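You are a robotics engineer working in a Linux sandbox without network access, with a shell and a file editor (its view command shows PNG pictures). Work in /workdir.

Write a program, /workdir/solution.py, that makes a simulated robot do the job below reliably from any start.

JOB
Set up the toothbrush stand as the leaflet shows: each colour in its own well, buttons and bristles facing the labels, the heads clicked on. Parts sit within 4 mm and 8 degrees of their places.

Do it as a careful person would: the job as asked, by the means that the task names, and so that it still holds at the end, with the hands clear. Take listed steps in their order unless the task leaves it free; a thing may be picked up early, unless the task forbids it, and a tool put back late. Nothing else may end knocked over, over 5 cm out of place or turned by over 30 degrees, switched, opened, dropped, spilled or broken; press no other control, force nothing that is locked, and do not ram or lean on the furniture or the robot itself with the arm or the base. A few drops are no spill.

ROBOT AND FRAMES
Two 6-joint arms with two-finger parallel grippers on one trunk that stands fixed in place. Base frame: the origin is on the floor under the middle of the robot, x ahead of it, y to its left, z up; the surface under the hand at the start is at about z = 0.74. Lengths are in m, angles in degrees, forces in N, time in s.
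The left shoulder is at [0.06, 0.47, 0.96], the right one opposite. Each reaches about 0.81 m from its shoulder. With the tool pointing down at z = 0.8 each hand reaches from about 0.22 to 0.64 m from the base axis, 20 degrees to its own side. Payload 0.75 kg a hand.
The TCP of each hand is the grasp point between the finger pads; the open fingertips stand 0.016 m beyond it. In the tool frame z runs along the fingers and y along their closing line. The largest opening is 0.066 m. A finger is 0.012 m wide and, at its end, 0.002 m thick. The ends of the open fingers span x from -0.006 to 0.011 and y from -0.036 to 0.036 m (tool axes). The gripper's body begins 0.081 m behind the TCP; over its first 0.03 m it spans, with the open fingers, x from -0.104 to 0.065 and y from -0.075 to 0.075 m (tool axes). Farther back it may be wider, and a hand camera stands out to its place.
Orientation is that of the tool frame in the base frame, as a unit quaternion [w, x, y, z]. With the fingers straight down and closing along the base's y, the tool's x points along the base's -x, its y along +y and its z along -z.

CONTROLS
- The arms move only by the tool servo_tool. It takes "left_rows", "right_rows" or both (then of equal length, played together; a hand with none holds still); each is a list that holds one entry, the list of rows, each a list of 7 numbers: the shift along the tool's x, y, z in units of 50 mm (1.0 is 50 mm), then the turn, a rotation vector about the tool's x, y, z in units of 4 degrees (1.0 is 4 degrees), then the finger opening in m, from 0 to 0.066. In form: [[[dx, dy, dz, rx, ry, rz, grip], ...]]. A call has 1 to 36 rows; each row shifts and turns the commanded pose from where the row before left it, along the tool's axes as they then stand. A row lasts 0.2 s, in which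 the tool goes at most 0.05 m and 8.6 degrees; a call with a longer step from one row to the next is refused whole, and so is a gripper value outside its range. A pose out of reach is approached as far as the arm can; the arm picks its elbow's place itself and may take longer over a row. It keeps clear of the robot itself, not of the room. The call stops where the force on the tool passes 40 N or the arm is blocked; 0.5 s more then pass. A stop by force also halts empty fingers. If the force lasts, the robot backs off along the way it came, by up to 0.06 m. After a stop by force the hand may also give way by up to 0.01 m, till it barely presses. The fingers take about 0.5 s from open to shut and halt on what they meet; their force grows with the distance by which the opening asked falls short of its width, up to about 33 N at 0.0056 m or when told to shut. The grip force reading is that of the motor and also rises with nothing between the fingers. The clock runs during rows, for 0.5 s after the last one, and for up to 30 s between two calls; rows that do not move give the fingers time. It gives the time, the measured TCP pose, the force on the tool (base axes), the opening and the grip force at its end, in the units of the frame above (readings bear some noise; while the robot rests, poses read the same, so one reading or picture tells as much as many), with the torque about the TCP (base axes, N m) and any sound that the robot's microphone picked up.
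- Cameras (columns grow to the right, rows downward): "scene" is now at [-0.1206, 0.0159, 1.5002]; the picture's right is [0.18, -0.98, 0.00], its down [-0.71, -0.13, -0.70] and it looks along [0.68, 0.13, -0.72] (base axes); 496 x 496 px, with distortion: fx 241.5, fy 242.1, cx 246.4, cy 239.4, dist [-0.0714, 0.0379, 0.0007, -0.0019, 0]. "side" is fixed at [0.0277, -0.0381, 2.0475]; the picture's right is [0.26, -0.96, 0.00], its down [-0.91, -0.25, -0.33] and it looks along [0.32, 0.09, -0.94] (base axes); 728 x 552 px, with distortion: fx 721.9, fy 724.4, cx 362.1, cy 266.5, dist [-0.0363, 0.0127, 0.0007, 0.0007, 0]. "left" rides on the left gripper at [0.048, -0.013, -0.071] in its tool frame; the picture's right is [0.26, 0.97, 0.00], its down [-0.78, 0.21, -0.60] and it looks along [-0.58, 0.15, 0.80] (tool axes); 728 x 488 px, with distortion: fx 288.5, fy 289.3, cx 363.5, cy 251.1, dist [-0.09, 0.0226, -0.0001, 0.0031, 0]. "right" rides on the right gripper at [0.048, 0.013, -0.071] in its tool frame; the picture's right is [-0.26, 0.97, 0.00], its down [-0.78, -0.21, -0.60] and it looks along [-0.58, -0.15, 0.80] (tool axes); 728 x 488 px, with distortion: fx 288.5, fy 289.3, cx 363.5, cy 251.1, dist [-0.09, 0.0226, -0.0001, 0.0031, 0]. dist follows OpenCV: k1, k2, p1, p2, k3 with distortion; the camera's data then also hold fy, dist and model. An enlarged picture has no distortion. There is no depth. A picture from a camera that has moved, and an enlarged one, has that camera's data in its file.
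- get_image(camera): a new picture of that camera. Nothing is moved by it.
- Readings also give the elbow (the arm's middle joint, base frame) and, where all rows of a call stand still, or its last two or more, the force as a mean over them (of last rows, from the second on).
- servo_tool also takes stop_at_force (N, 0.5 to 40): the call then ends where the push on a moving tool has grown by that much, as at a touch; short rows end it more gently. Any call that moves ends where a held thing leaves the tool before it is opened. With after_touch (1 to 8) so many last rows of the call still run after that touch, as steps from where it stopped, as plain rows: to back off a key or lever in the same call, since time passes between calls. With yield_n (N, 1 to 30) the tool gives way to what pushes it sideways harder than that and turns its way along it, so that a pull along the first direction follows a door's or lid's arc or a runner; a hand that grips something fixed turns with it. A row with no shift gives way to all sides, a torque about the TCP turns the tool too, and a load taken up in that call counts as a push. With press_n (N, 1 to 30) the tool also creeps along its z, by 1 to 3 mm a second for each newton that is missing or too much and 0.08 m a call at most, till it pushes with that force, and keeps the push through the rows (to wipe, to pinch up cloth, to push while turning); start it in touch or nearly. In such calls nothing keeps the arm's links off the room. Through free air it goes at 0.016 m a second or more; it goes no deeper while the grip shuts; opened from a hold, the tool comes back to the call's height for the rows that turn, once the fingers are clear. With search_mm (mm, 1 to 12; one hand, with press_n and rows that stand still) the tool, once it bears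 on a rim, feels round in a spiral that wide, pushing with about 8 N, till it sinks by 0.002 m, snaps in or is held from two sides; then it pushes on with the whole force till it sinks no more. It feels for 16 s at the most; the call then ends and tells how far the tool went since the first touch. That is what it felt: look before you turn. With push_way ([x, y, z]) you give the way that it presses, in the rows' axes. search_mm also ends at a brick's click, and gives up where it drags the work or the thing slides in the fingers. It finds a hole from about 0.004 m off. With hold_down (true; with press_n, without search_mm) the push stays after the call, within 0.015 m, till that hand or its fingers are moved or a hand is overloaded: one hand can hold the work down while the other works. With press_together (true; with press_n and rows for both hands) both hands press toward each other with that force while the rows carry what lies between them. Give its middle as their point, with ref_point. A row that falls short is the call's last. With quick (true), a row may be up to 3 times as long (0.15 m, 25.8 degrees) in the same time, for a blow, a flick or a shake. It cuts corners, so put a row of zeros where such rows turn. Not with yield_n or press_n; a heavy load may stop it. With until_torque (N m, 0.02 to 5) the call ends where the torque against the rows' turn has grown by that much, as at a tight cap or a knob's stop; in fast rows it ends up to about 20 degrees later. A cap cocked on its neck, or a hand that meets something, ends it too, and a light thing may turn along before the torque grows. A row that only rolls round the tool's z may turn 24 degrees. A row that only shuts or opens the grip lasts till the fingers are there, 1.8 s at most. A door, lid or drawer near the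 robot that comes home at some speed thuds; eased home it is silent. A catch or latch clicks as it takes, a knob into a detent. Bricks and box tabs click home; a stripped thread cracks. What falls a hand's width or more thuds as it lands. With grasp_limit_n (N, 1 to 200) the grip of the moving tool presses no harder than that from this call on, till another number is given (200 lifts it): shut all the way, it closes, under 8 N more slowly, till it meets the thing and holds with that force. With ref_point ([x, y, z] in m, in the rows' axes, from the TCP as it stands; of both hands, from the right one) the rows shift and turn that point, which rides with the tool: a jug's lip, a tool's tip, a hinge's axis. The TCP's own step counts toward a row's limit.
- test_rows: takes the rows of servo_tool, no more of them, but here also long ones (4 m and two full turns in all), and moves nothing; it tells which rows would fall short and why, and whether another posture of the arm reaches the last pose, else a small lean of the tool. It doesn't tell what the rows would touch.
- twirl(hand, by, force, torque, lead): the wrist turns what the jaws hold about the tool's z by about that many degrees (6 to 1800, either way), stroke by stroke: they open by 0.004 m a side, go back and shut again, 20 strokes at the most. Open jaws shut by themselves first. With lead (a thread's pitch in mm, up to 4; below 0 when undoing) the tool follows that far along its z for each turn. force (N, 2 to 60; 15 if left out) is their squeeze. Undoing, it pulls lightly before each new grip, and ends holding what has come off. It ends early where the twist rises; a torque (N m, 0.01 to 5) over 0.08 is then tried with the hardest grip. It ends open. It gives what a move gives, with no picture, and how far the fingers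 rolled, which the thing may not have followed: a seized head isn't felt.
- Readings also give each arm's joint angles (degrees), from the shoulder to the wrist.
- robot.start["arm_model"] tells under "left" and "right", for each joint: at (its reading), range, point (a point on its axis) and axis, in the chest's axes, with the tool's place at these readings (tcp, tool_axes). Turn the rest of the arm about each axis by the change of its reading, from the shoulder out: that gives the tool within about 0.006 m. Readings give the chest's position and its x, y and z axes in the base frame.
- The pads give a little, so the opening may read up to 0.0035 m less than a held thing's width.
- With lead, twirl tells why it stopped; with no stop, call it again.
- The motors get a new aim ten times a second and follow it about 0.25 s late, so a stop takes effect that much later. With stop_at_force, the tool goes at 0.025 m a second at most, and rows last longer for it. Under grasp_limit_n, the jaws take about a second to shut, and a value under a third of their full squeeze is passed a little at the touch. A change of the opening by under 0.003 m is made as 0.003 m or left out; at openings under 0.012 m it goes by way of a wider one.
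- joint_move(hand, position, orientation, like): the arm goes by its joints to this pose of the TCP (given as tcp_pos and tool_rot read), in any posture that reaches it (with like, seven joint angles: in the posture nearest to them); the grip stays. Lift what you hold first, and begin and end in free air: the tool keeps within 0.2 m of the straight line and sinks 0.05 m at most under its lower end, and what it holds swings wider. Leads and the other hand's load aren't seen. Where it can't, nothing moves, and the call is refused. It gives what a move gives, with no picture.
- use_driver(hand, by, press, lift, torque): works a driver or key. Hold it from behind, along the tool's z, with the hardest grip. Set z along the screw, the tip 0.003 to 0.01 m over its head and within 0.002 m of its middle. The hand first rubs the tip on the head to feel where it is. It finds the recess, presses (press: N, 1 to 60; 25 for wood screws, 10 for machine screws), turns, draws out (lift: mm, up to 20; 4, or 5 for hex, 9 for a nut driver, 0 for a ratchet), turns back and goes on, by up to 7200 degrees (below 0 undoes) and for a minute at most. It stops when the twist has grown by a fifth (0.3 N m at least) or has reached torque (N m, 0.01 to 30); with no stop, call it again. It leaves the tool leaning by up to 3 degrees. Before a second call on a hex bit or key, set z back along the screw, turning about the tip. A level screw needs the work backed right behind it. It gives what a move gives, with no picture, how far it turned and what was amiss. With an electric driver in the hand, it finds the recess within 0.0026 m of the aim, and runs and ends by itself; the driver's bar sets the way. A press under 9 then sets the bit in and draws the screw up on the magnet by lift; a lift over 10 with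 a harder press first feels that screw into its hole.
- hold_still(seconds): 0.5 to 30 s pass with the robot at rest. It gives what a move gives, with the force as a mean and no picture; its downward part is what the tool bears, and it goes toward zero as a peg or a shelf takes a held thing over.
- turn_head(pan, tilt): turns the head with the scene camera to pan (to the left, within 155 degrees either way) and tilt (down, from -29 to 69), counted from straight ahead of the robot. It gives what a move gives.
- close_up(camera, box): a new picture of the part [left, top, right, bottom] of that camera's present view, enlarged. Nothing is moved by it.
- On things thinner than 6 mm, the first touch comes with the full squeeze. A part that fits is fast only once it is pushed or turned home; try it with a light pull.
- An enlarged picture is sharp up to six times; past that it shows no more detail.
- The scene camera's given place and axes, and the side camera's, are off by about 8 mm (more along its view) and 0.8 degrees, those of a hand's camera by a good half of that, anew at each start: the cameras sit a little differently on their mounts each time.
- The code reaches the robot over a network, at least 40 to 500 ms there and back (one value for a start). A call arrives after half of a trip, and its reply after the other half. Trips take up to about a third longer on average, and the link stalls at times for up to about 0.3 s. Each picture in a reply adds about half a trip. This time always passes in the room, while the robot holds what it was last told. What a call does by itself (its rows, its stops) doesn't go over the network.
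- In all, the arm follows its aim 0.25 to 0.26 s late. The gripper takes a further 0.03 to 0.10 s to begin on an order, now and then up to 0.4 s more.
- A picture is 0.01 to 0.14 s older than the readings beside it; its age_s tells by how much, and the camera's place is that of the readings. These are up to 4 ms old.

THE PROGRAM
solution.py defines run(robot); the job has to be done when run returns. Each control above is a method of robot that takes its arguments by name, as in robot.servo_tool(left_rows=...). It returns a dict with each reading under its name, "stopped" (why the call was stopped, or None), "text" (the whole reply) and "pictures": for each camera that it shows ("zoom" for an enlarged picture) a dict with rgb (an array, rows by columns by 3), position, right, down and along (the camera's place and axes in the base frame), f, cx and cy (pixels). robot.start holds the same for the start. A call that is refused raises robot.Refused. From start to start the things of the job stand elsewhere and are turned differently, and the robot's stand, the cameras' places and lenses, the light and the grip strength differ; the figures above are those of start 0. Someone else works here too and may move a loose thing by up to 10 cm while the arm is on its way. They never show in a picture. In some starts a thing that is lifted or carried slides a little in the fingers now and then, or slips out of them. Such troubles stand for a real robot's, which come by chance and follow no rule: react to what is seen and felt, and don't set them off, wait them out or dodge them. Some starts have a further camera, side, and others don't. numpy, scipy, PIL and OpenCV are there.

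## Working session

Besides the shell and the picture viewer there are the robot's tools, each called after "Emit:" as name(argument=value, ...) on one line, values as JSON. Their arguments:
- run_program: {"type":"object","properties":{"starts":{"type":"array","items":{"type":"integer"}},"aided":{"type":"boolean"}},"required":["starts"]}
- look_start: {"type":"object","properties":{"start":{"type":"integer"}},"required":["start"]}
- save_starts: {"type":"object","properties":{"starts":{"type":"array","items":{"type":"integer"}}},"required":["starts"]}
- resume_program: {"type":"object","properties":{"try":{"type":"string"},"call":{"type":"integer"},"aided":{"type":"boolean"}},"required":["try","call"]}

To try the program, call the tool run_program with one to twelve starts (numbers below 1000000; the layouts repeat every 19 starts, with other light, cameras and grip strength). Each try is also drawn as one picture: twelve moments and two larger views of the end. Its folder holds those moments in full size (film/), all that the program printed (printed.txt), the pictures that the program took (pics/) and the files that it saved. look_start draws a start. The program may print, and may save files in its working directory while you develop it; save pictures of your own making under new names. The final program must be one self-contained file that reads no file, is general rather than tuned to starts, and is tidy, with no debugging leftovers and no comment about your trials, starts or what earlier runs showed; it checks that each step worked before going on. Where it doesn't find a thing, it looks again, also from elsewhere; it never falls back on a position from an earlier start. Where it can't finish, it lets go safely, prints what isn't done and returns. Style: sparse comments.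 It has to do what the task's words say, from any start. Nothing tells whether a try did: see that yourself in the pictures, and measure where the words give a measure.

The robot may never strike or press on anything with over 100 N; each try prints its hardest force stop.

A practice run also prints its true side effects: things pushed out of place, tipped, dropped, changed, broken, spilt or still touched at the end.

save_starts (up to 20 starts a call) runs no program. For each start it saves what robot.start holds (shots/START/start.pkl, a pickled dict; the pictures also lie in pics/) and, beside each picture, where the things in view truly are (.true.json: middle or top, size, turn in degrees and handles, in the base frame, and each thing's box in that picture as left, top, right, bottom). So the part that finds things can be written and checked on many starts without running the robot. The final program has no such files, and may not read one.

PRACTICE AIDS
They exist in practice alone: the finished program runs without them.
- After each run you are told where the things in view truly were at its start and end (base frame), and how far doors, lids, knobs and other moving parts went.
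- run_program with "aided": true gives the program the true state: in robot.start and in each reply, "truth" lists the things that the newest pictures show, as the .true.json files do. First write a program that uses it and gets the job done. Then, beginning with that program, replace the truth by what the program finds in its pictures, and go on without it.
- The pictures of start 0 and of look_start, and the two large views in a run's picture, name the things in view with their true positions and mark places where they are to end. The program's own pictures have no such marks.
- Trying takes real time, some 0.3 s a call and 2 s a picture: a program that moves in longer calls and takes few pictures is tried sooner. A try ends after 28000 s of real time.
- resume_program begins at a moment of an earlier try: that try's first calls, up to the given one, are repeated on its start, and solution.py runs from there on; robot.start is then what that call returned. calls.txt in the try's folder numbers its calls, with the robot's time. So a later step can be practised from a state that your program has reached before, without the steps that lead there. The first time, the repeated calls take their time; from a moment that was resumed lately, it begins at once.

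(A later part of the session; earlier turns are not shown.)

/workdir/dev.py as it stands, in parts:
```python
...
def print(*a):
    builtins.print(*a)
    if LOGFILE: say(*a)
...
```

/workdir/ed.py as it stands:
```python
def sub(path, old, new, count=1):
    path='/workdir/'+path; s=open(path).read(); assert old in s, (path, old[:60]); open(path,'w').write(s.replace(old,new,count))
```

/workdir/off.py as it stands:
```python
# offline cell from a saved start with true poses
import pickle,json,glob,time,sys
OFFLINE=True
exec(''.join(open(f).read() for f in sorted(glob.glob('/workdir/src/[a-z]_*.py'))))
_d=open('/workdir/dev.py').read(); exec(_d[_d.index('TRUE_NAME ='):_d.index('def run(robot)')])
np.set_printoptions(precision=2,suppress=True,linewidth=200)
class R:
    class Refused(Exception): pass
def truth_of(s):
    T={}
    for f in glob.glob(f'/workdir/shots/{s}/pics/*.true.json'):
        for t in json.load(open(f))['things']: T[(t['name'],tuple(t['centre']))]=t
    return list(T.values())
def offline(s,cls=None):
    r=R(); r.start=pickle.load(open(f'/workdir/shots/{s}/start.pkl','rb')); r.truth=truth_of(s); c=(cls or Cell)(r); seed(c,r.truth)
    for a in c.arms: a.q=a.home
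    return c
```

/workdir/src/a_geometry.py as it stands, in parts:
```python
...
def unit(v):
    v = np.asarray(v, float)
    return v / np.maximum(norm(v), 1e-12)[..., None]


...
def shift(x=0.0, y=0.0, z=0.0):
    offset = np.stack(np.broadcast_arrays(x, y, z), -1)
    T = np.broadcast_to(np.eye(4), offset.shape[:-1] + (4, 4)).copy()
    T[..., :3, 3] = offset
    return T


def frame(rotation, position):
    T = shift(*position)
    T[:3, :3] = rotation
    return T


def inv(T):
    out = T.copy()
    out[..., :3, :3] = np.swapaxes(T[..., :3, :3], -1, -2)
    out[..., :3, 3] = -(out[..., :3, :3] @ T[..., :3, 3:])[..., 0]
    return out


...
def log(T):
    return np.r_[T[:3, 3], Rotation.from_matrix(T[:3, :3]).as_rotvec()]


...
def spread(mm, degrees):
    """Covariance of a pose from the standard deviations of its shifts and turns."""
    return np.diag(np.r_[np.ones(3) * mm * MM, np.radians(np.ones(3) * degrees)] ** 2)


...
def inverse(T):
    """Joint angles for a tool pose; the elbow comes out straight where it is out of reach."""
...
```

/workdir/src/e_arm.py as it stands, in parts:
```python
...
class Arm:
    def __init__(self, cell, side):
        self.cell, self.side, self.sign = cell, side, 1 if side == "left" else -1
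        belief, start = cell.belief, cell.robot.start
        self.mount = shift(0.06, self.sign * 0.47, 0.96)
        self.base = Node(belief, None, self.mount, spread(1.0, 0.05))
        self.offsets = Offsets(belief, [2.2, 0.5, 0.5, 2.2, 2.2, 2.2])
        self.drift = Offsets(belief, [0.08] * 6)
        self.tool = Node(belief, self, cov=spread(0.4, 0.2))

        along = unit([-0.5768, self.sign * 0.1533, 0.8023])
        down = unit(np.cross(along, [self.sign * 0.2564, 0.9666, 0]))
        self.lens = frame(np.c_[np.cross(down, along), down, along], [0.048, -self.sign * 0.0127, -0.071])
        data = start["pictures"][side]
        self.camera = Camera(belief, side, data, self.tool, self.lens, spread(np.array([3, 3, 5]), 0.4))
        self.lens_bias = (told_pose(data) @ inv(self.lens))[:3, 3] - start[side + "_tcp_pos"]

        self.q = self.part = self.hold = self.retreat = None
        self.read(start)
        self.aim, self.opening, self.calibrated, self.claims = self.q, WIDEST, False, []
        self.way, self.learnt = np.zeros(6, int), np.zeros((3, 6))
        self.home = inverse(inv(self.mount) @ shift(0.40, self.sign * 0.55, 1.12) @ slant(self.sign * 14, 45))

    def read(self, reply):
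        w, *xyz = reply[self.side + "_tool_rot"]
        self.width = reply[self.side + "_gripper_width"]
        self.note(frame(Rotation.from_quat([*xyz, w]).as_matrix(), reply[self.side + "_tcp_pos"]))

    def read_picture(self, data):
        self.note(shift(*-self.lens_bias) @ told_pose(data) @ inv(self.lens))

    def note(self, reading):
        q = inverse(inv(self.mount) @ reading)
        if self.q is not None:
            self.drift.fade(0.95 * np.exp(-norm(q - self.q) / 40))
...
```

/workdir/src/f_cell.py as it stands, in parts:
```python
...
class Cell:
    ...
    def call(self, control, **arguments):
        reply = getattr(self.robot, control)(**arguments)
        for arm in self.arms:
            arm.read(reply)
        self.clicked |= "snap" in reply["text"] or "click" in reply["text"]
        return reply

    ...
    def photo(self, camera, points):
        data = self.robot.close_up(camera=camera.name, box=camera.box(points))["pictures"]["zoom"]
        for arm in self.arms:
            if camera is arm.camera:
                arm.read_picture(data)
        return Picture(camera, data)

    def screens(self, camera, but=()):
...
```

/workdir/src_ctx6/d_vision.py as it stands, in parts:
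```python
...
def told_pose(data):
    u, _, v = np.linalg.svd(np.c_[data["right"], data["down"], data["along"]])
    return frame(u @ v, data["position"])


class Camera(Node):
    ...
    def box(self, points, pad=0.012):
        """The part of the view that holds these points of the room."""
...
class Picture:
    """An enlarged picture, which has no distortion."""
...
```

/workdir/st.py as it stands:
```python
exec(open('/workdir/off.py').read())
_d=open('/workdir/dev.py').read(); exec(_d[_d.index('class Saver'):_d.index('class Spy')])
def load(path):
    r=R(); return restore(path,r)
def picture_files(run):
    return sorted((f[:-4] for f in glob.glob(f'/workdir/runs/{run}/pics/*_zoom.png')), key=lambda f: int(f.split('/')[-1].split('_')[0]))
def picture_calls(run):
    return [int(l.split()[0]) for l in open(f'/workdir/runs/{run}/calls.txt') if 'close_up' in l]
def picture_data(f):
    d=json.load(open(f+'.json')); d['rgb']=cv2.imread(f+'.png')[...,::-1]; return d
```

```bash
cd /workdir && cat src/i_*.py src/j_*.py
```

```text
# ---------------------------------------------------------------- taking and putting

class Hands(Search):
    def confirm(self, arm, part, wide):
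        """Measures the part, and what stands near it, from the hand that is about to take it."""
        points = around(part.corners(), 0.08, part.height) if wide else part.corners()
        picture = self.photo(arm.camera, points)
        for thing in self.loose_things() * wide:
            if thing is not part and distance(place(part.pose), thing.solids(), 0.2) < 0.12:
                if self.measure(picture, thing) is False:
                    raise Lost(thing)
        seen = self.measure(picture, part)
        if part.kind in FACING and not wide:
            angle, gain, lead = self.front(picture, part)
            if abs(angle) > 15 and min(gain, lead) > 7:
                self.turn_about(part, angle)
                self.measure(picture, part)
                raise Setback(f"the {part.name} faces another way")
        if seen is False or not (seen or wide):
            raise Lost(part)

    def take(self, move):
        arm, part, grips = move.arm, move.part, Grips(move.part)
        hold, back = grips.poses[move.grip], grips.backs[move.grip]
        arm.opening = grips.width + PLAY
        afar = arm.solve(shift(z=0.03) @ part.pose @ back @ shift(z=-0.06))
        if reachable(afar) and self.room(arm, afar, self.solids()) > 0.015:
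            self.travel(arm, afar)
            self.confirm(arm, part, True)
        self.travel(arm, arm.solve(part.pose @ back))
        self.confirm(arm, part, False)
        solids = self.solids(self.stack(part))
        if self.room(arm, arm.solve(part.pose @ hold), solids) < 0:
            raise Setback(f"the {part.name} is too close to something")
        arm.glide(part.pose @ back)
        arm.glide(part.pose @ hold)
        arm.settle(part.pose @ hold, grips.pad, 0.9 * MM, 1.2 * MM)
        arm.grip(0, grasp_limit_n=grips.squeeze)
        arm.hold, arm.retreat = move.grip, inv(hold) @ back
        if abs(arm.width - grips.width + 1.3 * MM) > 2.5 * MM:
            self.let_go(arm, part)
            raise Lost(part)
        T, A, lift = inv(arm.tool.pose) @ part.pose, adjoint(hold @ shift(*grips.pad)), part.lift
        T = shift(y=-apply(T @ hold, grips.pad)[1]) @ T
        if part.parent is not self.table:
            part.parent.loosen(part.parent.slack * 0.05)
        part.rest(arm.tool, T, A @ spread(np.array([1.5, 0.3, 1]), np.array([1.5, 2.5, 1.5])) @ A.T,
                  A @ spread(np.array([4, 0.3, 4]), np.array([3, 10, 3])) @ A.T)
        arm.part = part
        if not move.seat.holds(part):
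            arm.line(shift(z=lift) @ arm.tool.pose)

    def let_go(self, arm, part):
        arm.part, arm.claims = None, []
        arm.grip(Grips(part).width + PLAY)
        arm.line(arm.tool.pose @ arm.retreat)

    def beneath(self, seat, part):
        """What shows where the seat is; what lies inside a hood does not show truly."""
        if seat.host not in self.handles:
            return [seat.host] * (seat.host is self.stand)
        rim = part.pose[2, 3] if part.kind == "hood" else np.inf
        return [thing for thing in self.stack(seat.host)
                if thing is seat.host or thing is not part and thing.pose[2, 3] + thing.height < rim]

    def sight(self, arm, seat, camera):
        """Measures the held part against its seat, from its own hand and from the other, whose camera it gives."""
        part = arm.part
        things = [*self.beneath(seat, part), part]
        box = np.array(list(itertools.product((-0.03, 0.03), (-0.03, 0.03), (-0.025, 0.015))))
        near = np.vstack([place(part.pose) + box, apply(seat.pose, Z * seat.gates[-1]) + box / 2])
        points, own = np.vstack([near, part.corners()]), unit(place(arm.camera.pose - part.pose))
        picture = self.photo(arm.camera, points)
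        first = [self.measure(picture, thing) for thing in things]
        camera = camera or self.peer([self.other(arm)], near, lambda ways: 3 * (ways @ own) ** 2, but=things)
        second = self.look(camera, things, points)
        if seat.host is not self.table and True not in first[:-1] + second[:-1]:
            if self.look(camera, [self.stand]) == [False]:
                raise Lost(self.stand)
        if not (self.measure(picture, part) or first[-1] or second[-1]):
            raise Setback(f"the {part.name} is not in the hand as it should be")
        return camera

    def insert(self, arm, seat, bearing):
        """Lowers the held part into its seat, gate by gate, and gives the camera that watches it."""
        part, camera, aside, misses = arm.part, None, np.zeros(2), 0
        end = HEAD_TRAVEL if part.kind == "head" and seat.host is not self.table else -0.5 * MM

        def above(height):
            return shift(*aside, height) @ seat.goal(bearing) @ inv(part.T)

        def offset():
            return place(part.pose - seat.pose)

        def sinks(gate, floor):
            if offset()[2] > gate - 3 * MM and norm(offset()[:2] - aside) > 2 * MM:
                return False
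            start = max(offset()[2], floor + MM)
            for height in np.linspace(start, floor, 2 + int((start - floor) / 0.02))[1:]:
                arm.line(above(height), 0.008)
                if offset()[2] > height + 3 * MM:
                    arm.line(above(height - 4 * MM), 0.008)
                if offset()[2] > max(height + 4 * MM, gate - 4 * MM):
                    return False
            return True

        def seated():
            self.look(arm.camera, [part])
            return norm(offset()[:2]) < 3.5 * MM and offset()[2] < end + 4 * MM and lean(part.pose) < 5

        if seat.holds(part) and sinks(seat.entry, min(end, offset()[2])) and seated():
            return self.camera
        gates = list(seat.gates)
        while misses < 5:
            gate = gates[0]
            if offset()[2] < gate + 8 * MM and norm(offset()[:2]) < 0.02:
                arm.line(shift(z=gate + HOVER - offset()[2]) @ arm.tool.pose)
            if gate == seat.entry:
                self.travel(arm, arm.solve(above(gate + HOVER)))
                arm.claims = arm.solve(np.array([above(0), above(0) @ arm.retreat]))
            part.jostle()
            camera = self.sight(arm, seat, camera)
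            arm.glide(above(gate + 10 * MM))
            arm.creep(above(gate + np.linspace(10, 3, 4) * MM), True)
            arm.settle(above(gate + 3 * MM), place(part.T), 0.8 * MM, 2.5 * MM)
            arm.creep(above(np.arange(gate + 3 * MM, max(gate - 6 * MM, end), -2 * MM)), False)
            if len(gates) > 1 and sinks(gate, gates[1] + HOVER):
                gates, aside = gates[1:], np.zeros(2)
            elif len(gates) == 1 and sinks(gate, end) and seated():
                return camera
            else:
                misses += 1
                aside = spokes([2.1 * misses])[0, :2] * MM * (misses > 1)
                seat.jostle()
        arm.line(shift(z=seat.entry + HOVER - offset()[2]) @ arm.tool.pose)
        raise Setback(f"the {part.name} does not go in")

    def click_on(self, arm, seat, bearing):
        """Presses the held head straight down, harder and harder, till it clicks."""
        part, trim = arm.part, np.zeros(6)

        def level():
            return shift(z=(part.pose - seat.pose)[2, 3]) @ seat.goal(bearing) @ inv(part.T)

        for force in (*range(3, 28, 3), 28, 30, 32):
            pushed = arm.push(level(), place(part.T), force, trim)
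            trim += 0.6 * (arm.solve(level()) - arm.q)
            if self.clicked or not pushed:
                break
        arm.push(level(), place(part.T), 0, 0)

    def put(self, move):
        """Puts the held part where the move says, lets go and measures how it sits."""
        arm, part, seat = move.arm, move.part, move.seat
        final, self.clicked = seat.host is not self.table, False
        bearing = yaw(self.stand.pose) if final and part.kind in FACING else move.bearing
        camera = self.insert(arm, seat, bearing)
        if final and part.kind == "head":
            self.click_on(arm, seat, bearing)
        held = inv(seat.pose) @ part.pose
        seat.jostle()
        if final:
            part.rest(seat.host, seat.T @ turn(2, yaw(held)), spread(np.array([0.4, 0.4, 0.5]), np.array([0.5, 0.5, 2])),
                      IN_SEAT, seat.entry + HOVER)
        else:
            T = seat.T @ shift(*held[:2, 3]) @ turn(2, yaw(held))
            part.rest(self.table, T, on_table(T, 2, 2), on_table(T, 6, 12))
        self.let_go(arm, part)
        things = [*self.beneath(seat, part), part]
        seen = self.look(arm.camera, things)[-1]
        if not ((self.inspect(part) if part.kind == "handle" else self.look(camera, things)[-1]) or seen):
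            raise Lost(part)

    def fell_in(self, part, seat):
        """Looks whether a part that was lost over its seat has dropped into it."""
        if seat.host is self.table or norm(place(part.pose - seat.pose)[:2]) > 0.03:
            return False
        T = seat.T @ turn(2, yaw(part.pose) - yaw(seat.pose)) @ shift(z=HEAD_TRAVEL / 2 * (part.kind == "head"))
        part.rest(seat.host, T, IN_SEAT, IN_SEAT, seat.entry + HOVER)
        self.withdraw()
        if part.kind == "handle":
            return self.inspect(part)
        things = [*self.beneath(seat, part), part]
        return self.look(self.peer(self.free_arms(), part.corners(), but=things), things)[-1]


# ---------------------------------------------------------------- the job

PATIENCE = 30


class Job(Hands):
    def __init__(self, robot):
        super().__init__(robot)
        self.stages, self.errand, self.cleared = [], None, set()

    def rise(self):
        for arm in self.arms:
            up = shift(z=max(1.12 - arm.tool.pose[2, 3], 0)) @ arm.tool.pose
            arm.line(shift(*place(arm.mount - up) * [0.15, 0.15, 0]) @ up, 0.03)

    def survey(self):
        """Finds the things, calibrates the arms and lays out the seats in the leaflet's order."""
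        self.withdraw()
        if not self.leaflet.found:
            self.find(self.leaflet, [self.photo(self.camera, around([(0.19, -0.4), (0.9, 0.6)], 0, 0.19))])
        self.need([self.stand])
        for arm in self.arms:
            if not arm.calibrated:
                self.calibrate(arm)
        self.seek(self.things)
        wells = max(itertools.permutations(range(3)), key=lambda order: self.labels[order, range(3)].sum())
        self.stages = [
            [Seat([self.timer], self.stand, (WELLS[3], WELL_Y, TIMER_FLOOR), STAND_TOP - TIMER_FLOOR)],
            [Seat([handle], self.stand, (WELLS[well], WELL_Y, WELL_FLOOR), STAND_TOP - WELL_FLOOR)
             for handle, well in zip(self.handles, wells)],
            [Seat([ring], handle, (0, 0, SHOULDER), SHAFT_TIP - SHOULDER, COLLAR - SHOULDER)
             for ring, handle in zip(self.rings, self.handles)],
            [Seat(self.heads, handle, (0, 0, HEAD_SEAT), SHAFT_TIP - HEAD_SEAT) for handle in self.handles],
            [Seat(self.hoods, handle, (0, 0, SHOULDER), HEAD_SEAT + HEIGHT["head"] + 1 - SHOULDER, HEIGHT["ring"])
             for handle in self.handles],
        ]

    def seats(self):
        return [seat for stage in self.stages for seat in stage]

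    def need(self, things):
        """Makes sure that one of these things is known."""
        if not any(thing.found for thing in things):
            for thing in things:
                self.wonder(thing)
            self.seek(things)
        if not any(thing.found for thing in things):
            raise Missing(f"no {things[0].name} was found")
        return [thing for thing in things if thing.found]

    def judge(self, seat, part):
        """Counts the seat as filled if the part sits right in it, or if nothing more can be done about it."""
        offset = inv(seat.T) @ part.T
        askew = abs(wrap(yaw(part.pose) - yaw(self.stand.pose))) if part.kind in FACING else 0
        seat.good = norm(offset[:2, 3]) < 3.5 * MM and abs(offset[2, 3]) < 2.5 * MM and lean(offset) < 5 and askew < 5
        part.slack = SEATED if seat.good else IN_SEAT
        part.tries += not seat.good
        seat.part = part if seat.good or part.tries > 2 or (part.kind == "head" and self.clicked) else None

    def make_way(self):
        """A move that brings a part out from behind the stand before the handles wall it in, if one is needed."""
        full = [solid for seat in self.stages[1]
                for solid in seat.solids() + self.hoods[0].solids(seat.pose @ shift(z=SHOULDER * MM))]
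        for part in self.rings + self.hoods:
            if part.found and part not in self.cleared:
                now, later = (source_of(self, part, self.solids([part, *self.handles]) + more).cheapest()
                              for more in ([], full))
                if later > max(now + 5, 12):
                    seat = next(seat for seat in self.seats() if part in seat.parts)
                    return part, seat, True, full
                self.cleared.add(part)
        return None

    def unblock(self, part):
        """A move that takes away the nearest neighbour of a part that cannot be gripped."""
        others = [other for other in self.parts if other is not part and other in self.loose_things()]
        for other in sorted(others, key=lambda other: norm(place(other.pose - part.pose)))[:2]:
            seat = next(seat for seat in self.seats() if other in seat.parts)
            if norm(place(other.pose - part.pose)) < 0.15 and np.isfinite(plan_move(self, other, seat, True).cost):
                return other, seat, True, ()
        raise Setback(f"the {part.name} cannot be gripped")

    def next_move(self):
        """Plans the next move in the leaflet's order."""
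        if len(self.free_arms()) < 2:
            return plan_move(self, *self.errand)
        seats = next([seat for seat in stage if not seat.part] for stage in self.stages
                     if not all(seat.part for seat in stage))
        self.errand = self.make_way() if seats == self.stages[1] else None
        if self.errand:
            self.cleared.add(self.errand[0])
            return plan_move(self, *self.errand)
        begun = [(seat, [part]) for seat in seats for part in seat.parts if part.found and part.parent is seat.host]
        seat, parts = begun[0] if begun else (next_seat(self, seats), None)
        parts = parts or self.need([part for part in seat.parts if part.parent in (self.table, self.block)])
        for part in parts:
            if not part.faced:
                self.face(part)
                self.withdraw()
        move = min((plan_move(self, part, seat) for part in parts), key=lambda option: option.cost)
        self.errand = (move.part, seat, False, ()) if np.isfinite(move.cost) else self.unblock(move.part)
        return move if np.isfinite(move.cost) else plan_move(self, *self.errand)

    def advance(self):
        self.withdraw()
        self.patrol()
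        self.seek([thing for thing in self.things if thing.strayed and self.doubt[thing].max() > 1])
        self.need([self.stand])
        move = self.next_move()
        arm, part, seat = move.arm, move.part, move.seat
        if not np.isfinite(move.cost):
            raise Setback(f"there is no way to move the {part.name}")
        hold = Grips(part).poses[move.grip]
        try:
            if arm.part is None:
                tool = part.pose @ hold
                self.take(move)
            tool = seat.goal(move.bearing) @ hold
            self.put(move)
        except Lost as lost:
            if lost.thing is not part or not self.fell_in(part, seat):
                raise
        except Setback:
            self.shunned.append((arm, tool))
            raise
        if seat.host is not self.table:
            self.judge(seat, part)
        if part.kind == "ring" and seat.part and seat.host.yaw_doubt() > 2.5:
            self.inspect(seat.host)
            self.judge(self.stages[1][self.handles.index(seat.host)], seat.host)

    def work(self):
        self.rise()
        setbacks = 0
        while setbacks < PATIENCE and not (self.stages and all(seat.part for seat in self.seats())):
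            try:
                self.advance() if self.stages else self.survey()
            except (Setback, self.robot.Refused) as trouble:
                print("Setback:", trouble)
                setbacks += PATIENCE / 3 if isinstance(trouble, Missing) else 1
                if isinstance(trouble, Lost):
                    self.lose(trouble.thing)

    def finish(self):
        """Leaves both hands empty and clear, and tells what is not done."""
        for arm in self.arms:
            if arm.part is not None:
                arm.line(shift(z=min(TABLE + HOVER - arm.part.corners()[:, 2].min(), 0)) @ arm.tool.pose, stop_at_force=8)
                self.let_go(arm, arm.part)
        try:
            self.withdraw()
        except Setback:
            self.rise()
        left = [f"{seat.parts[0].name} on the {seat.host.name}" for seat in self.seats() if not seat.good]
        print("Not done: " + ", ".join(left) if left else "Done." if self.stages else "Not done: anything.")


def run(robot):
    job = Job(robot)
    try:
        job.work()
    finally:
        job.finish()
```

```bash
cd /workdir && cat dev.py dry.py ed.py; cat hd.py
```

```text
# ================================================================ development only
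import pickle, time, traceback, builtins
np.set_printoptions(precision=1, suppress=True, linewidth=200)
LOGFILE = open('log.txt', 'w') if 'OFFLINE' not in globals() else None
def say(*a):
    builtins.print(*a, file=LOGFILE, flush=True)
def print(*a):
    builtins.print(*a)
    if LOGFILE: say(*a)
SHOTS = []
def overlay(picture):
    if not hasattr(picture, 'draw'):
        picture.draw = np.clip(picture.image * 1.25, 0, 255).astype(np.uint8); picture.lines = 0
    return picture.draw
FITS = []; LAST = []
_fit = Cell.fit
def dev_fit(self, picture, thing, slack=0):
    fit, H = _fit(self, picture, thing, slack); LAST.append(fit); return fit, H
Cell.fit = dev_fit
_tell = Fit.tell
def dev_tell(self, belief, H): self.told = True; LAST.append(self); _tell(self, belief, H)
Fit.tell = dev_tell
def draw(cell, picture, thing, fit, k):
    if hasattr(fit, 'miss') and LOGFILE:
        im = overlay(picture); uv = picture.pixels(apply(fit.T, fit.rows[:, :3]))
        for p, m in zip(uv, fit.miss): cv2.circle(im, tuple(int(v) for v in p * 8), 11, (0, 255, 0) if abs(m) < 1.2 else (255, 0, 0), -1, cv2.LINE_AA, 3)
        picture.lines += 1
        cv2.putText(im, f'{picture.file} {picture.camera.name} {thing.name} q{fit.quality:.2f} n{len(fit.rows)} s{fit.surprise:.0f} k{k}', (3, 16 + 14 * picture.lines), 0, .5, (255, 255, 0), 1)
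        cv2.imwrite(f'o{picture.file:03d}.jpg', im[..., ::-1], [cv2.IMWRITE_JPEG_QUALITY, 80])
def err(cell, thing):
    e = true_error(cell, thing); return '' if e is None else f' true{e}'
_measure = Cell.measure
def dev_measure(self, picture, thing):
    LAST.clear(); before = thing.pose; r = _measure(self, picture, thing); k = ([i for i, f in enumerate(LAST) if hasattr(f, 'told')] + [0])[0]; fit = LAST[k]
    draw(self, picture, thing, fit, k)
    if len(fit.rows) >= 14:
        say(f"    m {picture.file} {picture.camera.name} {thing.name}: { {True: '', False: 'NO ', None: 'UNSURE '}[r]}q{fit.quality:.2f} s{fit.surprise:.0f} n{len(fit.rows)}" + f" LOOSE{k}" * (k > 0) + f" d{norm((thing.pose - before)[:3, 3]) * 1e3:.1f}" + err(self, thing))
    return r
Cell.measure = dev_measure
_find = Search.find
def dev_find(self, thing, pictures):
    LAST.clear(); t0 = time.process_time(); _find(self, thing, pictures)
    if thing.found: draw(self, LAST[-1].picture, thing, LAST[-1], 9)
    say(f'    f {pictures[0].file} {pictures[0].camera.name} {thing.name}:', f'q{LAST[-1].quality:.2f} n{len(LAST[-1].rows)} at {thing.pose[:3, 3] * 1e3} lean {lean(thing.pose):.0f}' + err(self, thing) if thing.found else 'missing', f'{time.process_time() - t0:.0f}s')
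Search.find = dev_find
_front = Search.front
def dev_front(self, picture, part):
    r = _front(self, picture, part); say('    front', picture.file, part.name, np.array(r)); return r
Search.front = dev_front
_lose = Search.lose
def dev_lose(self, thing):
    print('  LOSE', thing.name, 'call', self.robot.n, 'pic', self.robot.photos - 1); _lose(self, thing)
Search.lose = dev_lose
def dev6(T):
    v = log(T); return np.r_[v[:3] * 1e3, np.degrees(v[3:])]
def traced(cls, name):
    inner = getattr(cls, name)
    def f(self, *a, **k):
        r = inner(self, *a, **k); cell = self.cell; seat = getattr(cell, 'aiming', None)
        if seat is not None and self.part is not None:
            d = dev6(inv(seat[0].goal(seat[1])) @ self.part.pose)
            say('      ', name, d.round(1), *([a[2], np.array(cell.robot.last[self.side + '_force']), a[3]] if name == 'push' else []))
        return r
    setattr(cls, name, f)
for _n in ('line', 'settle', 'push', 'creep'): traced(Arm, _n)
TRACE = []
_lead = Arm.lead
def dev_lead(self, q):
    self.want = q; return _lead(self, q)
Arm.lead = dev_lead
_drive = Arm.drive
def dev_drive(self, control, **k):
    import sys; q0 = self.q
    try: return _drive(self, control, **k)
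    finally:
        f = sys._getframe(1); names = []
        while f and len(names) < 5: names.append(f.f_code.co_name); f = f.f_back
        r = self.cell.robot
        TRACE.append(dict(n=r.n, t=r.time, side=self.side, control=control, by=names, q0=q0, q=self.q, aim=self.aim, want=getattr(self, 'want', None), way=self.way.copy(), learnt=self.learnt.copy(), force=r.last.get(self.side + '_force'), width=self.width, part=self.part and self.part.name))
Arm.drive = dev_drive
_insert = Hands.insert
def dev_insert(self, arm, seat, T):
    self.aiming = seat, T; return _insert(self, arm, seat, T)
Hands.insert = dev_insert
_take = Hands.take
def dev_take(self, move):
    self.aiming = None; say(f'TAKE {move.part.name} {move.arm.side} tilt {TILTS[move.grip[0]]} cost {move.cost:.1f} call {self.robot.n} t {self.robot.time:.0f}', 'RELAY' * (move.seat.host is self.table)); _take(self, move); say('    width', move.arm.width)
Hands.take = dev_take
_put = Hands.put
def dev_put(self, move):
    _put(self, move); part = move.part; self.aiming = None
    say('  PUT', part.name, dev6(inv(move.seat.goal(move.bearing)) @ part.pose), f'askew {wrap(yaw(part.pose) - yaw(self.stand.pose)):.1f}' * (part.kind in FACING), err(self, part), 'click' * (part.kind == 'head' and self.clicked))
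Hands.put = dev_put
_advance = Job.advance
def dev_advance(self):
    checkpoint(self); _advance(self)
Job.advance = dev_advance
class Saver(pickle.Pickler):
    def reducer_override(self, obj):
        if type(obj).__name__ in globals() and type(obj) is globals()[type(obj).__name__] and not isinstance(obj, Rotation):
            return getattr, (Maker, type(obj).__name__), obj.__dict__
        return NotImplemented
    def persistent_id(self, obj): return 'maker' if obj is Maker else None
class _Maker:
    def __getattr__(self, name): return object.__new__(globals()[name])
Maker = _Maker()
class Loader(pickle.Unpickler):
    def persistent_load(self, pid): return Maker
def checkpoint(cell):
    if not LOGFILE: return
    robot, cell.robot, cell.aiming = cell.robot, None, None
    try:
        with open(f'state{robot.n:04d}.pkl', 'wb') as f: Saver(f).dump((cell, robot.truth, robot.n))
    except Exception as e: print('checkpoint failed', e)
    finally: cell.robot = robot
def restore(path, robot):
    cell, truth, n = Loader(open(path, 'rb')).load(); cell.robot = robot; robot.n = n; robot.truth = truth; cell.rise = lambda: None; return cell
class Spy:
    def __init__(s, robot): s._r = robot; s.start = robot.start; s.Refused = robot.Refused; s.n = s.photos = 0; s.truth = robot.start.get('truth', []); s.time = 0
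    def __getattr__(s, name):
        def f(**kw):
            try: r = getattr(s._r, name)(**kw)
            except s.Refused as e: say('  REFUSED', s.n, name, str(e)[:200]); raise
            s.n += 1; s.photos += name == 'close_up'; s.last = r; s.time = r.get('time_s', s.time)
            if r.get('truth'): s.truth = r['truth']
            if r.get('stopped'): print('  STOP', s.n, r['stopped'][:150])
            odd = [l for l in r['text'].split('\n') if not l.startswith(('left', 'right', 'chest', 'head', 'time_s', 'stopped', 'stops so far'))]
            if odd and (name != 'close_up' or 'heard' in r['text']): say('  TEXT', s.n, [l[:160] for l in odd])
            return r
        return f
_photo = Cell.photo
def dev_photo(self, camera, points):
    p = _photo(self, camera, points); p.file = self.robot.photos - 1; return p
Cell.photo = dev_photo
TRUE_NAME = dict(stand='toothbrush stand', leaflet='toothbrush stand leaflet', block='peg block', timer='sand timer', head='brush head', hood='brush hood', handle='%s brush handle', ring='%s ring')
def true_poses(truth, thing):
    name = TRUE_NAME[thing.kind] % thing.colour if thing.colour else TRUE_NAME[thing.kind]
    return [shift(*t['centre'][:2], t['foot_top_z'][0]) @ turn(2, t['yaw']) @ shift(y=.001 * (thing.kind == 'head')) for t in truth if t['name'] == name]
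def true_error(cell, thing):
    c = true_poses(cell.robot.truth, thing)
    if not c: return None
    T = min(c, key=lambda T: norm(T[:3, 3] - thing.pose[:3, 3]))
    return np.r_[(thing.pose[:3, 3] - T[:3, 3]) * 1e3, wrap(yaw(thing.pose) - yaw(T)) * (thing.kind in ('stand', 'block', 'head', 'handle'))].round(1)
def seed(cell, truth):
    for thing in cell.things:
        c = true_poses(truth, thing); k = [t for t in cell.things if t.name == thing.name].index(thing)
        if k < len(c):
            thing.rest(cell.table, c[k], spread(np.array([3, 3, .2]), np.array([.05, .05, 1.5])), on_table(c[k], 6, 12)); thing.faced = True
        else: print('not in truth', thing.name)
def sd(cell, a, b):
    T, H = cell.belief.relate(a, b); s = np.sqrt(np.diag(H @ cell.belief.P @ H.T)); return np.r_[s[:3] * 1e3, np.degrees(s[3:])]
def run(robot):
    cell = restore(RESUME, Spy(robot)) if 'RESUME' in globals() else Job(Spy(robot)); t0 = time.time()
    try:
        if 'experiment' in globals(): experiment(cell)
        else: cell.work(); cell.finish()
    except Exception: print(traceback.format_exc()[-1500:])
    finally: pickle.dump(TRACE, open('trace.pkl', 'wb')); print('real', round(time.time() - t0), 'cpu', round(time.process_time()), 'calls', cell.robot.n, 'pics', cell.robot.photos, 'sim', round(cell.robot.time))
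exec(open('off.py').read())
import traceback
N=dict(calls=0,pics=0); OUT=[]; GAP=[]
def send(self,aims,rest=1,**o):
    N['calls']+=1
    if len(aims):
        c=self.cell; qs=np.array(aims)
        if not getattr(c,'close',0): GAP.append(c.room(self,qs,c.solids([self.part])).min())
        self.q=self.aim=aims[-1]
    if self.opening>0: self.width=self.opening
    elif 'grasp_limit_n' in o: self.width=2*RADIUS[self.cell.errand[0].kind]*MM-.001
    return True
Arm.send=send; Arm.jump=lambda s,aim:send(s,[aim]); Arm.lead=lambda s,q:0*q; Arm.learn=lambda s,q:None
def push(s,*a): s.q=s.solve(shift(z=-.014*(not s.cell.clicked))@s.tool.pose); s.cell.clicked=True; return True
Arm.push=push
_line=Arm.line
def line_(s,*a,**k):
    s.cell.close=1; r=_line(s,*a,**k); s.cell.close=0; return r
Arm.line=line_
_creep=Arm.creep
def creep_(s,*a,**k):
    s.cell.close=1; _creep(s,*a,**k); s.cell.close=0
Arm.creep=creep_
def photo(s,cam,pts):
    N['pics']+=1; b=cam.box(pts); k=cam.size[0]/(b[2]-b[0]); p=object.__new__(Picture); p.camera=cam; p.f=cam.lens[0,0]*k; p.centre=(cam.lens[:2,2]-b[:2])*k; p.size=cam.size.astype(int); return p
Cell.photo=photo
def measure(s,p,t):
    n=len(s.viewer(p,t)(inv(p.camera.pose)@t.pose))
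    if n<14 and t is (s.errand or [0])[0]: OUT.append(f'({p.camera.name} blind)')
    return True if n>=14 else None
Cell.measure=measure
Search.front=lambda s,p,t:(0,15,0); Search.patrol=Search.calibrate=Search.comb=lambda *a:None
_put=Hands.put
def put(s,m):
    _put(s,m); OUT.append(f"{m.part.kind[:4]} {m.arm.side[0]} t{TILTS[m.grip[0]]} c{m.cost:.0f}"+(f' via{m.seat.T[:2,3]}' if m.seat.host is s.table else ''))
Hands.put=put
_peer=Cell.peer
def peer(s,*a,**k):
    c=_peer(s,*a,**k)
    if c is s.camera: OUT.append('(no vantage)')
    return c
Cell.peer=peer
_route=Cell.route
def route(s,arm,goal):
    try: return _route(s,arm,goal)
    except Setback:
        import inspect
        print('NOWAY',len(OUT),[f.function for f in inspect.stack()[1:5]],arm.side,arm.part and arm.part.name,arm.q.round(),goal.round(),'room',s.room(arm,np.array([arm.q,goal]),s.solids([arm.part]))*1e3,place(arm.tool_at(np.array([arm.q,goal])))); raise
Cell.route=route
for s in map(int,sys.argv[1:]):
    c=offline(s,Job); t0=time.time(); N.update(calls=0,pics=0); OUT.clear(); GAP.clear(); c.labels=np.eye(3)
    if not c.leaflet.known: c.leaflet.rest(c.table,shift(.78,.1,.74)@turn(2,-90),0,0)
    for h in c.heads: h.rest(c.block,inv(c.block.pose)@h.pose,0,IN_SEAT)
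    for h in c.handles: h.faced=False
    for k,t in enumerate(c.rings):
        if not t.known: t.rest(c.table,shift(.3+.04*k,.6,.74),0,IN_SEAT)
    try: c.work(); c.finish()
    except Exception: print(traceback.format_exc()[-1200:])
    print(s,'|'.join(OUT),N,'gap',round(min(GAP)*1e3,1),'cpu',round(time.time()-t0),flush=True)
def sub(path, old, new, count=1):
    path='/workdir/'+path; s=open(path).read(); assert old in s, (path, old[:60]); open(path,'w').write(s.replace(old,new,count))
exec(open('st.py').read())
import os,pickle
_d2=open('dev.py').read(); exec(_d2[_d2.index('TRUE_NAME'):_d2.index('def seed')])
def variant(paint,foot,gain,fg):
    def f(eye,_):
        if paint=='plain': return lathe(eye, [(0, 0, "plain"), (14.12, 0, "plain"), (14.08, 87.2, "plain"), (11.55, 90.2, "plain"),(0, 90.2, None)], 3.0, gain=3.0)
        rows=lathe(eye, [(0, 0, paint), (14.12, 0, paint), (14.08, 87.2, paint), (11.55, 90.2, paint),(0, 90.2, None)], 3.0, gain=gain)
        rows[rows[:,2]<5,9:]=[*PAINT[foot],fg]
        return rows
    return f
V={'old':variant('plain',0,0,0),'tint2':variant('clear','dark',2,1.5),'tint3':variant('clear','dark',3,1.5),'tint4':variant('clear','dark',4.5,2)}
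res={k:dict(true=[],false=[],err=[]) for k in V}
for run in sorted(os.path.basename(d) for d in glob.glob('runs/027_start*')):
    st=sorted(glob.glob(f'runs/{run}/state*.pkl'))[0]; c=load(st); pf=picture_files(run); pc=picture_calls(run); n0=int(st[-8:-4])
    truth=pickle.load(open(f'shots/{int(run.split("start")[1])%19}/start.pkl','rb')) if 0 else None
    tp=true_poses(c.robot.truth,c.hoods[0]); off=c.stand.pose@inv(true_poses(c.robot.truth,c.stand)[0]); off[2,3]=0
    for h in c.hoods:
        T=min(tp,key=lambda T:norm(place(T-h.pose)))
        if norm(place(T-h.pose))<.06: h.T=shift(*place(off@T)[:2],.74)
    log_=open(f'runs/{run}/log.txt').read()
    for k,(f,n) in enumerate(zip(pf,pc)):
        if n>n0: break
        d=picture_data(f); T=told_pose(d)
        if k in(1,2,3): cam=c.camera
        else:
            import re; m=re.search(rf' m {k} (left|right) hood',log_)
            if not m: continue
            arm=c.arms[m[1]=='right']; cam=arm.camera; arm.note(shift(*-arm.lens_bias)@T@inv(arm.lens))
        p=Picture(cam,d)
        for h in c.hoods:
            T0=h.T.copy(); ray=unit(place(h.pose-cam.pose)*[1,1,0])
            for name,o in V.items():
                OUTLINES['hood']=o; h.T=T0
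                fit=Fit(p,c.viewer(p,h),inv(cam.pose)@h.pose,on_table(T0,3,1)+spread(1,.3))
                if len(fit.rows)<60: continue
                res[name]['true'].append(fit.quality)
                for s in (-.03,.03,.05):
                    h.T=shift(*ray*s)@T0; fit=Fit(p,c.viewer(p,h),inv(cam.pose)@h.pose,on_table(T0,3,1)+spread(1,.3))
                    if len(fit.rows)>=60: res[name]['false'].append(fit.quality)
                h.T=T0
        for a in c.arms: a.q=a.home
np.set_printoptions(precision=2)
for k,r in res.items(): print(k,len(r['true']),'true',np.percentile(r['true'],[0,3,10,25,50]),'false',np.percentile(r['false'],[50,75,90,97,100]))
```

```bash
cd /workdir && rm -rf src_ctx7 && cp -r src src_ctx7 && cat off.py st.py && grep -n "lens" src/*.py dev.py | head -40
```

```text
# offline cell from a saved start with true poses
import pickle,json,glob,time,sys
OFFLINE=True
exec(''.join(open(f).read() for f in sorted(glob.glob('/workdir/src/[a-z]_*.py'))))
_d=open('/workdir/dev.py').read(); exec(_d[_d.index('TRUE_NAME ='):_d.index('def run(robot)')])
np.set_printoptions(precision=2,suppress=True,linewidth=200)
class R:
    class Refused(Exception): pass
def truth_of(s):
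    T={}
    for f in glob.glob(f'/workdir/shots/{s}/pics/*.true.json'):
        for t in json.load(open(f))['things']: T[(t['name'],tuple(t['centre']))]=t
    return list(T.values())
def offline(s,cls=None):
    r=R(); r.start=pickle.load(open(f'/workdir/shots/{s}/start.pkl','rb')); r.truth=truth_of(s); c=(cls or Cell)(r); seed(c,r.truth)
    for a in c.arms: a.q=a.home
    return c
exec(open('/workdir/off.py').read())
_d=open('/workdir/dev.py').read(); exec(_d[_d.index('class Saver'):_d.index('class Spy')])
def load(path):
    r=R(); return restore(path,r)
def picture_files(run):
    return sorted((f[:-4] for f in glob.glob(f'/workdir/runs/{run}/pics/*_zoom.png')), key=lambda f: int(f.split('/')[-1].split('_')[0]))
def picture_calls(run):
    return [int(l.split()[0]) for l in open(f'/workdir/runs/{run}/calls.txt') if 'close_up' in l]
def picture_data(f):
    d=json.load(open(f+'.json')); d['rgb']=cv2.imread(f+'.png')[...,::-1]; return d
src/d_vision.py:18:        self.lens = np.array([[data["f"], 0, data["cx"]], [0, data["f"], data["cy"]], [0, 0, 1]])
src/d_vision.py:30:        uv, margin = xy * self.lens[0, 0] + self.lens[:2, 2], pad * self.lens[0, 0] / p[:, 2:]
src/d_vision.py:64:        lens = np.zeros((len(p), 2, 3))
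src/d_vision.py:65:        lens[:, 0, 0] = lens[:, 1, 1] = 1
src/d_vision.py:66:        lens[:, :, 2] = -p[:, :2] / p[:, 2:]
src/d_vision.py:67:        lens = (lens * self.f / p[:, 2:, None]) @ T[:3, :3]
src/d_vision.py:68:        normal = unit((lens @ rows[:, 3:6, None])[..., 0])[:, ::-1] * [1, -1]
src/d_vision.py:69:        normal *= np.sign(((lens @ rows[:, 6:9, None])[..., 0] * normal).sum(1))[:, None]
src/d_vision.py:70:        return self.pixels(p), normal, np.concatenate([lens, np.cross(rows[:, None, :3], lens)], -1)
src/e_arm.py:25:        self.lens = frame(np.c_[np.cross(down, along), down, along], [0.048, -self.sign * 0.0127, -0.071])
src/e_arm.py:27:        self.camera = Camera(belief, side, data, self.tool, self.lens, spread(np.array([3, 3, 5]), 0.4))
src/e_arm.py:28:        self.lens_bias = (told_pose(data) @ inv(self.lens))[:3, 3] - start[side + "_tcp_pos"]
src/e_arm.py:42:        self.note(shift(*-self.lens_bias) @ told_pose(data) @ inv(self.lens))
src/e_arm.py:74:    def balls(self, q=None, opening=None, part=None, lens=True):
src/e_arm.py:79:        hand = [finger, finger * [1, -1, 1, 1], PALM] + [LENS_BALLS * [1, self.sign, 1, 1]] * lens
src/f_cell.py:69:        balls = np.vstack([arm.balls(lens=camera is not arm.camera) for arm in self.arms])
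```

```bash
cd /workdir && ls shots | wc -l && cat > tm.py <<'E'
exec(open('off.py').read())
for f in sorted(glob.glob('shots/*/start.pkl'),key=lambda f:int(f.split('/')[1])):
    s=pickle.load(open(f,'rb')); out=[]
    for side,sign in (('left',1),('right',-1)):
        w,*xyz=s[side+'_tool_rot']; Rd=frame(Rotation.from_quat([*xyz,w]).as_matrix(),s[side+'_tcp_pos'])
        along = unit([-0.5768, sign * 0.1533, 0.8023]); down = unit(np.cross(along, [sign * 0.2564, 0.9666, 0]))
        L = frame(np.c_[np.cross(down, along), down, along], [0.048, -sign * 0.0127, -0.071])
        C=inv(Rd)@told_pose(s['pictures'][side]); d=log(C@inv(L)); out+=[*((C-L)[:3,3]*1e3),*np.degrees(d[3:])]
    print(f.split('/')[1],np.array(out).round(1))
E
python3 tm.py
```

```text
19
0 [-0.8  0.5  0.  -0.   0.1  0.   0.9 -0.4  0.4 -0.  -0.   0. ]
1 [-0.3 -0.9 -0.1 -0.1  0.1  0.1  0.1  1.3  0.8  0.  -0.1  0.1]
2 [ 0.5 -0.3 -0.2  0.  -0.  -0.  -0.7 -0.4  0.4  0.  -0.  -0.1]
3 [ 0.9 -0.   0.2  0.2 -0.1 -0.  -0.7 -0.7  0.5  0.1  0.   0. ]
4 [ 0.7  0.5 -0.1 -0.1 -0.   0.  -0.3 -0.8  0.2 -0.1  0.  -0.1]
5 [ 0.2 -1.   0.3 -0.1  0.   0.2 -0.4  1.   0.8  0.  -0.   0.1]
6 [ 0.5  0.8  0.3 -0.  -0.1  0.1  0.5 -0.8  0.5  0.  -0.   0. ]
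7 [ 0.5 -0.5  0.1  0.1 -0.1  0.2 -0.9  0.3  0.7  0.1  0.  -0. ]
8 [ 0.1  0.4 -0.   0.  -0.   0.   0.9 -0.3  0.5 -0.  -0.  -0.1]
9 [-0.5 -0.3 -0.2  0.1  0.   0.  -0.4  0.9  1.5  0.   0.1  0. ]
10 [ 0.3  0.5 -0.1 -0.   0.  -0.   0.2 -0.7  0.4  0.1 -0.  -0.1]
11 [ 0.8 -0.1  0.2  0.1 -0.   0.  -0.8 -0.6  1.  -0.  -0.1  0. ]
12 [-0.5  0.2 -0.1 -0.1 -0.  -0.   1.2  0.4  0.7 -0.1 -0.1 -0.1]
13 [ 0.8  0.1  0.2 -0.   0.   0.  -0.3 -0.8  0.5  0.  -0.  -0.1]
14 [-0.1 -0.7 -0.2 -0.1  0.  -0.1 -0.6  1.2  0.5 -0.   0.  -0.1]
15 [ 0.7 -0.1 -0.2 -0.1  0.1  0.  -0.6 -0.3  0.7 -0.1 -0.  -0. ]
16 [ 1.1 -0.1  0.1 -0.1  0.   0.1 -1.  -0.1  0.9 -0.   0.1  0. ]
17 [-0.6 -0.6  0.1 -0.   0.1  0.1  0.6  1.   0.6  0.1 -0.1  0. ]
18 [-0.8  0.1 -0.   0.1 -0.   0.   0.6  0.5  0.9  0.   0.1 -0. ]
```

```bash
cd /workdir && cat > p8a.py <<'E'
from ed import sub
sub('src/e_arm.py','''
        along = unit([-0.5768, self.sign * 0.1533, 0.8023])
        down = unit(np.cross(along, [self.sign * 0.2564, 0.9666, 0]))
        self.lens = frame(np.c_[np.cross(down, along), down, along], [0.048, -self.sign * 0.0127, -0.071])
        data = start["pictures"][side]
        self.camera = Camera(belief, side, data, self.tool, self.lens, spread(np.array([3, 3, 5]), 0.4))
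        self.lens_bias = (told_pose(data) @ inv(self.lens))[:3, 3] - start[side + "_tcp_pos"]

        self.q = self.part = self.hold = self.retreat = None
        self.read(start)
''','''        self.q = self.part = self.hold = self.retreat = None
        self.read(start)
        data = start["pictures"][side]
        lens = inv(self.pose) @ told_pose(data)
        self.camera = Camera(belief, side, data, self.tool, lens, spread(np.array([3, 3, 5]), 0.4))
''')
sub('src/e_arm.py','''        self.note(frame(Rotation.from_quat([*xyz, w]).as_matrix(), reply[self.side + "_tcp_pos"]))

    def read_picture(self, data):
        self.note(shift(*-self.lens_bias) @ told_pose(data) @ inv(self.lens))

    def note(self, reading):
        q = inverse(inv(self.mount) @ reading)
''','''        q = inverse(inv(self.mount) @ frame(Rotation.from_quat([*xyz, w]).as_matrix(), reply[self.side + "_tcp_pos"]))
''')
sub('src/f_cell.py','''        data = self.robot.close_up(camera=camera.name, box=camera.box(points))["pictures"]["zoom"]
        for arm in self.arms:
            if camera is arm.camera:
                arm.read_picture(data)
        return Picture(camera, data)
''','''        if camera is not self.camera:
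            self.call("hold_still", seconds=0.5)
        return Picture(camera, self.robot.close_up(camera=camera.name, box=camera.box(points))["pictures"]["zoom"])
''')
E
python3 p8a.py && sed -n 10,45p src/e_arm.py; ls runs | tail -15; grep -n "m [0-9]* .* handle" runs/027_start45/log.txt | grep -n LOOSE
```

```text
MASSES = ((1, 0.2, 0.8), (2, 0.18, 0.73), (4, 0.1, 0.7))


class Arm:
    def __init__(self, cell, side):
        self.cell, self.side, self.sign = cell, side, 1 if side == "left" else -1
        belief, start = cell.belief, cell.robot.start
        self.mount = shift(0.06, self.sign * 0.47, 0.96)
        self.base = Node(belief, None, self.mount, spread(1.0, 0.05))
        self.offsets = Offsets(belief, [2.2, 0.5, 0.5, 2.2, 2.2, 2.2])
        self.drift = Offsets(belief, [0.08] * 6)
        self.tool = Node(belief, self, cov=spread(0.4, 0.2))
        self.q = self.part = self.hold = self.retreat = None
        self.read(start)
        data = start["pictures"][side]
        lens = inv(self.pose) @ told_pose(data)
        self.camera = Camera(belief, side, data, self.tool, lens, spread(np.array([3, 3, 5]), 0.4))
        self.aim, self.opening, self.calibrated, self.claims = self.q, WIDEST, False, []
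        self.way, self.learnt = np.zeros(6, int), np.zeros((3, 6))
        self.home = inverse(inv(self.mount) @ shift(0.40, self.sign * 0.55, 1.12) @ slant(self.sign * 14, 45))

    def read(self, reply):
        w, *xyz = reply[self.side + "_tool_rot"]
        self.width = reply[self.side + "_gripper_width"]
        q = inverse(inv(self.mount) @ frame(Rotation.from_quat([*xyz, w]).as_matrix(), reply[self.side + "_tcp_pos"]))
        if self.q is not None:
            self.drift.fade(0.95 * np.exp(-norm(q - self.q) / 40))
        self.q = q

    def frames(self, q):
        return [self.base.T @ T for T in forward(q + self.offsets.value + self.drift.value)]

    @property
    def pose(self):
        return self.frames(self.q)[-1]

026_start2
026_start3
026_start8
027_start39
027_start42
027_start43
027_start44
027_start45
027_start47
027_start48
027_start49
027_start50
027_start51
027_start52
027_start53
20:105:    m 31 left green handle: q0.89 s2 n154 LOOSE1 d0.1 true[ 8.4 -3.3  0.   0. ]
22:111:    m 33 right green handle: q0.81 s2 n132 LOOSE1 d0.4 true[ 8.2 -3.5  1.  -1.5]
25:120:    m 35 left green handle: q0.89 s1 n141 LOOSE1 d0.2 true[ 8.3 -3.8  0.2 -0.8]
32:136:    m 42 right blue handle: q0.92 s18 n39 LOOSE3 d18.1 true[ 7.2 -4.1  1.9 -4.8]
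35:145:    m 44 left blue handle: q0.90 s2 n143 LOOSE1 d0.4 true[ 7.8 -2.9  0.3 -1.3]
41:160:    m 50 left pink handle: q0.85 s1 n155 LOOSE1 d0.8 true[ 7.8 -3.2  0.4 -2.1]
47:180:    m 58 left pink handle: q0.83 s3 n141 LOOSE1 d0.1 true[ 8.1 -3.5  0.3 -1.3]
49:190:    m 60 left pink handle: q0.84 s3 n130 LOOSE1 d0.1 true[ 8.2 -3.5  0.3 -1.2]
50:192:    m 61 right pink handle: q1.00 s2 n56 LOOSE3 d0.1 true[ 8.2 -3.4  0.3  0.4]
52:203:    m 64 right pink handle: q0.91 s6 n33 LOOSE1 d0.2 true[ 9.  -3.6  0.6 -0.3]
53:211:    m 68 left blue handle: q0.85 s3 n132 LOOSE1 d0.1 true[ 8.3 -3.   0.2 -0.9]
55:221:    m 70 left blue handle: q0.86 s2 n127 LOOSE1 d0.1 true[ 8.3 -2.9  0.2 -1. ]
62:255:    m 81 right green handle: q0.90 s2 n60 LOOSE1 d0.0 true[ 8.4 -3.6  0.1 -0.8]
67:303:    m 92 right green handle: q0.73 s2 n15 LOOSE1 d0.1 true[ 8.4 -3.6  0.1 -0.9]
68:330:    m 104 left blue handle: q0.85 s0 n66 LOOSE1 d0.0 true[ 8.1 -2.8  0.2  1.7]
70:351:    m 107 left blue handle: q0.88 s1 n16 LOOSE1 d0.1 true[ 9.  -2.8  0.3  1.7]
71:380:    m 120 left pink handle: q0.90 s1 n48 LOOSE1 d0.1 true[ 9.2 -3.4  0.6 -0.4]
77:440:    m 134 right green handle: q0.70 s1 n27 LOOSE1 d0.0 true[ 8.5 -3.5  0.  -0.5]
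82:480:    m 144 right blue handle: q0.81 s0 n21 LOOSE1 d0.0 true[ 9.  -2.5  0.4 -1.5]
84:502:    m 150 left pink handle: q0.87 s1 n30 LOOSE1 d0.1 true[ 9.2 -3.2  0.4  0.3]
86:514:    m 152 left pink handle: q0.85 s1 n27 LOOSE1 d0.1 true[ 8.9 -3.1  0.5  1.3]
91:545:    m 159 right pink handle: q0.86 s1 n22 LOOSE1 d0.1 true[ 8.8 -3.4  0.6 -0.6]
```

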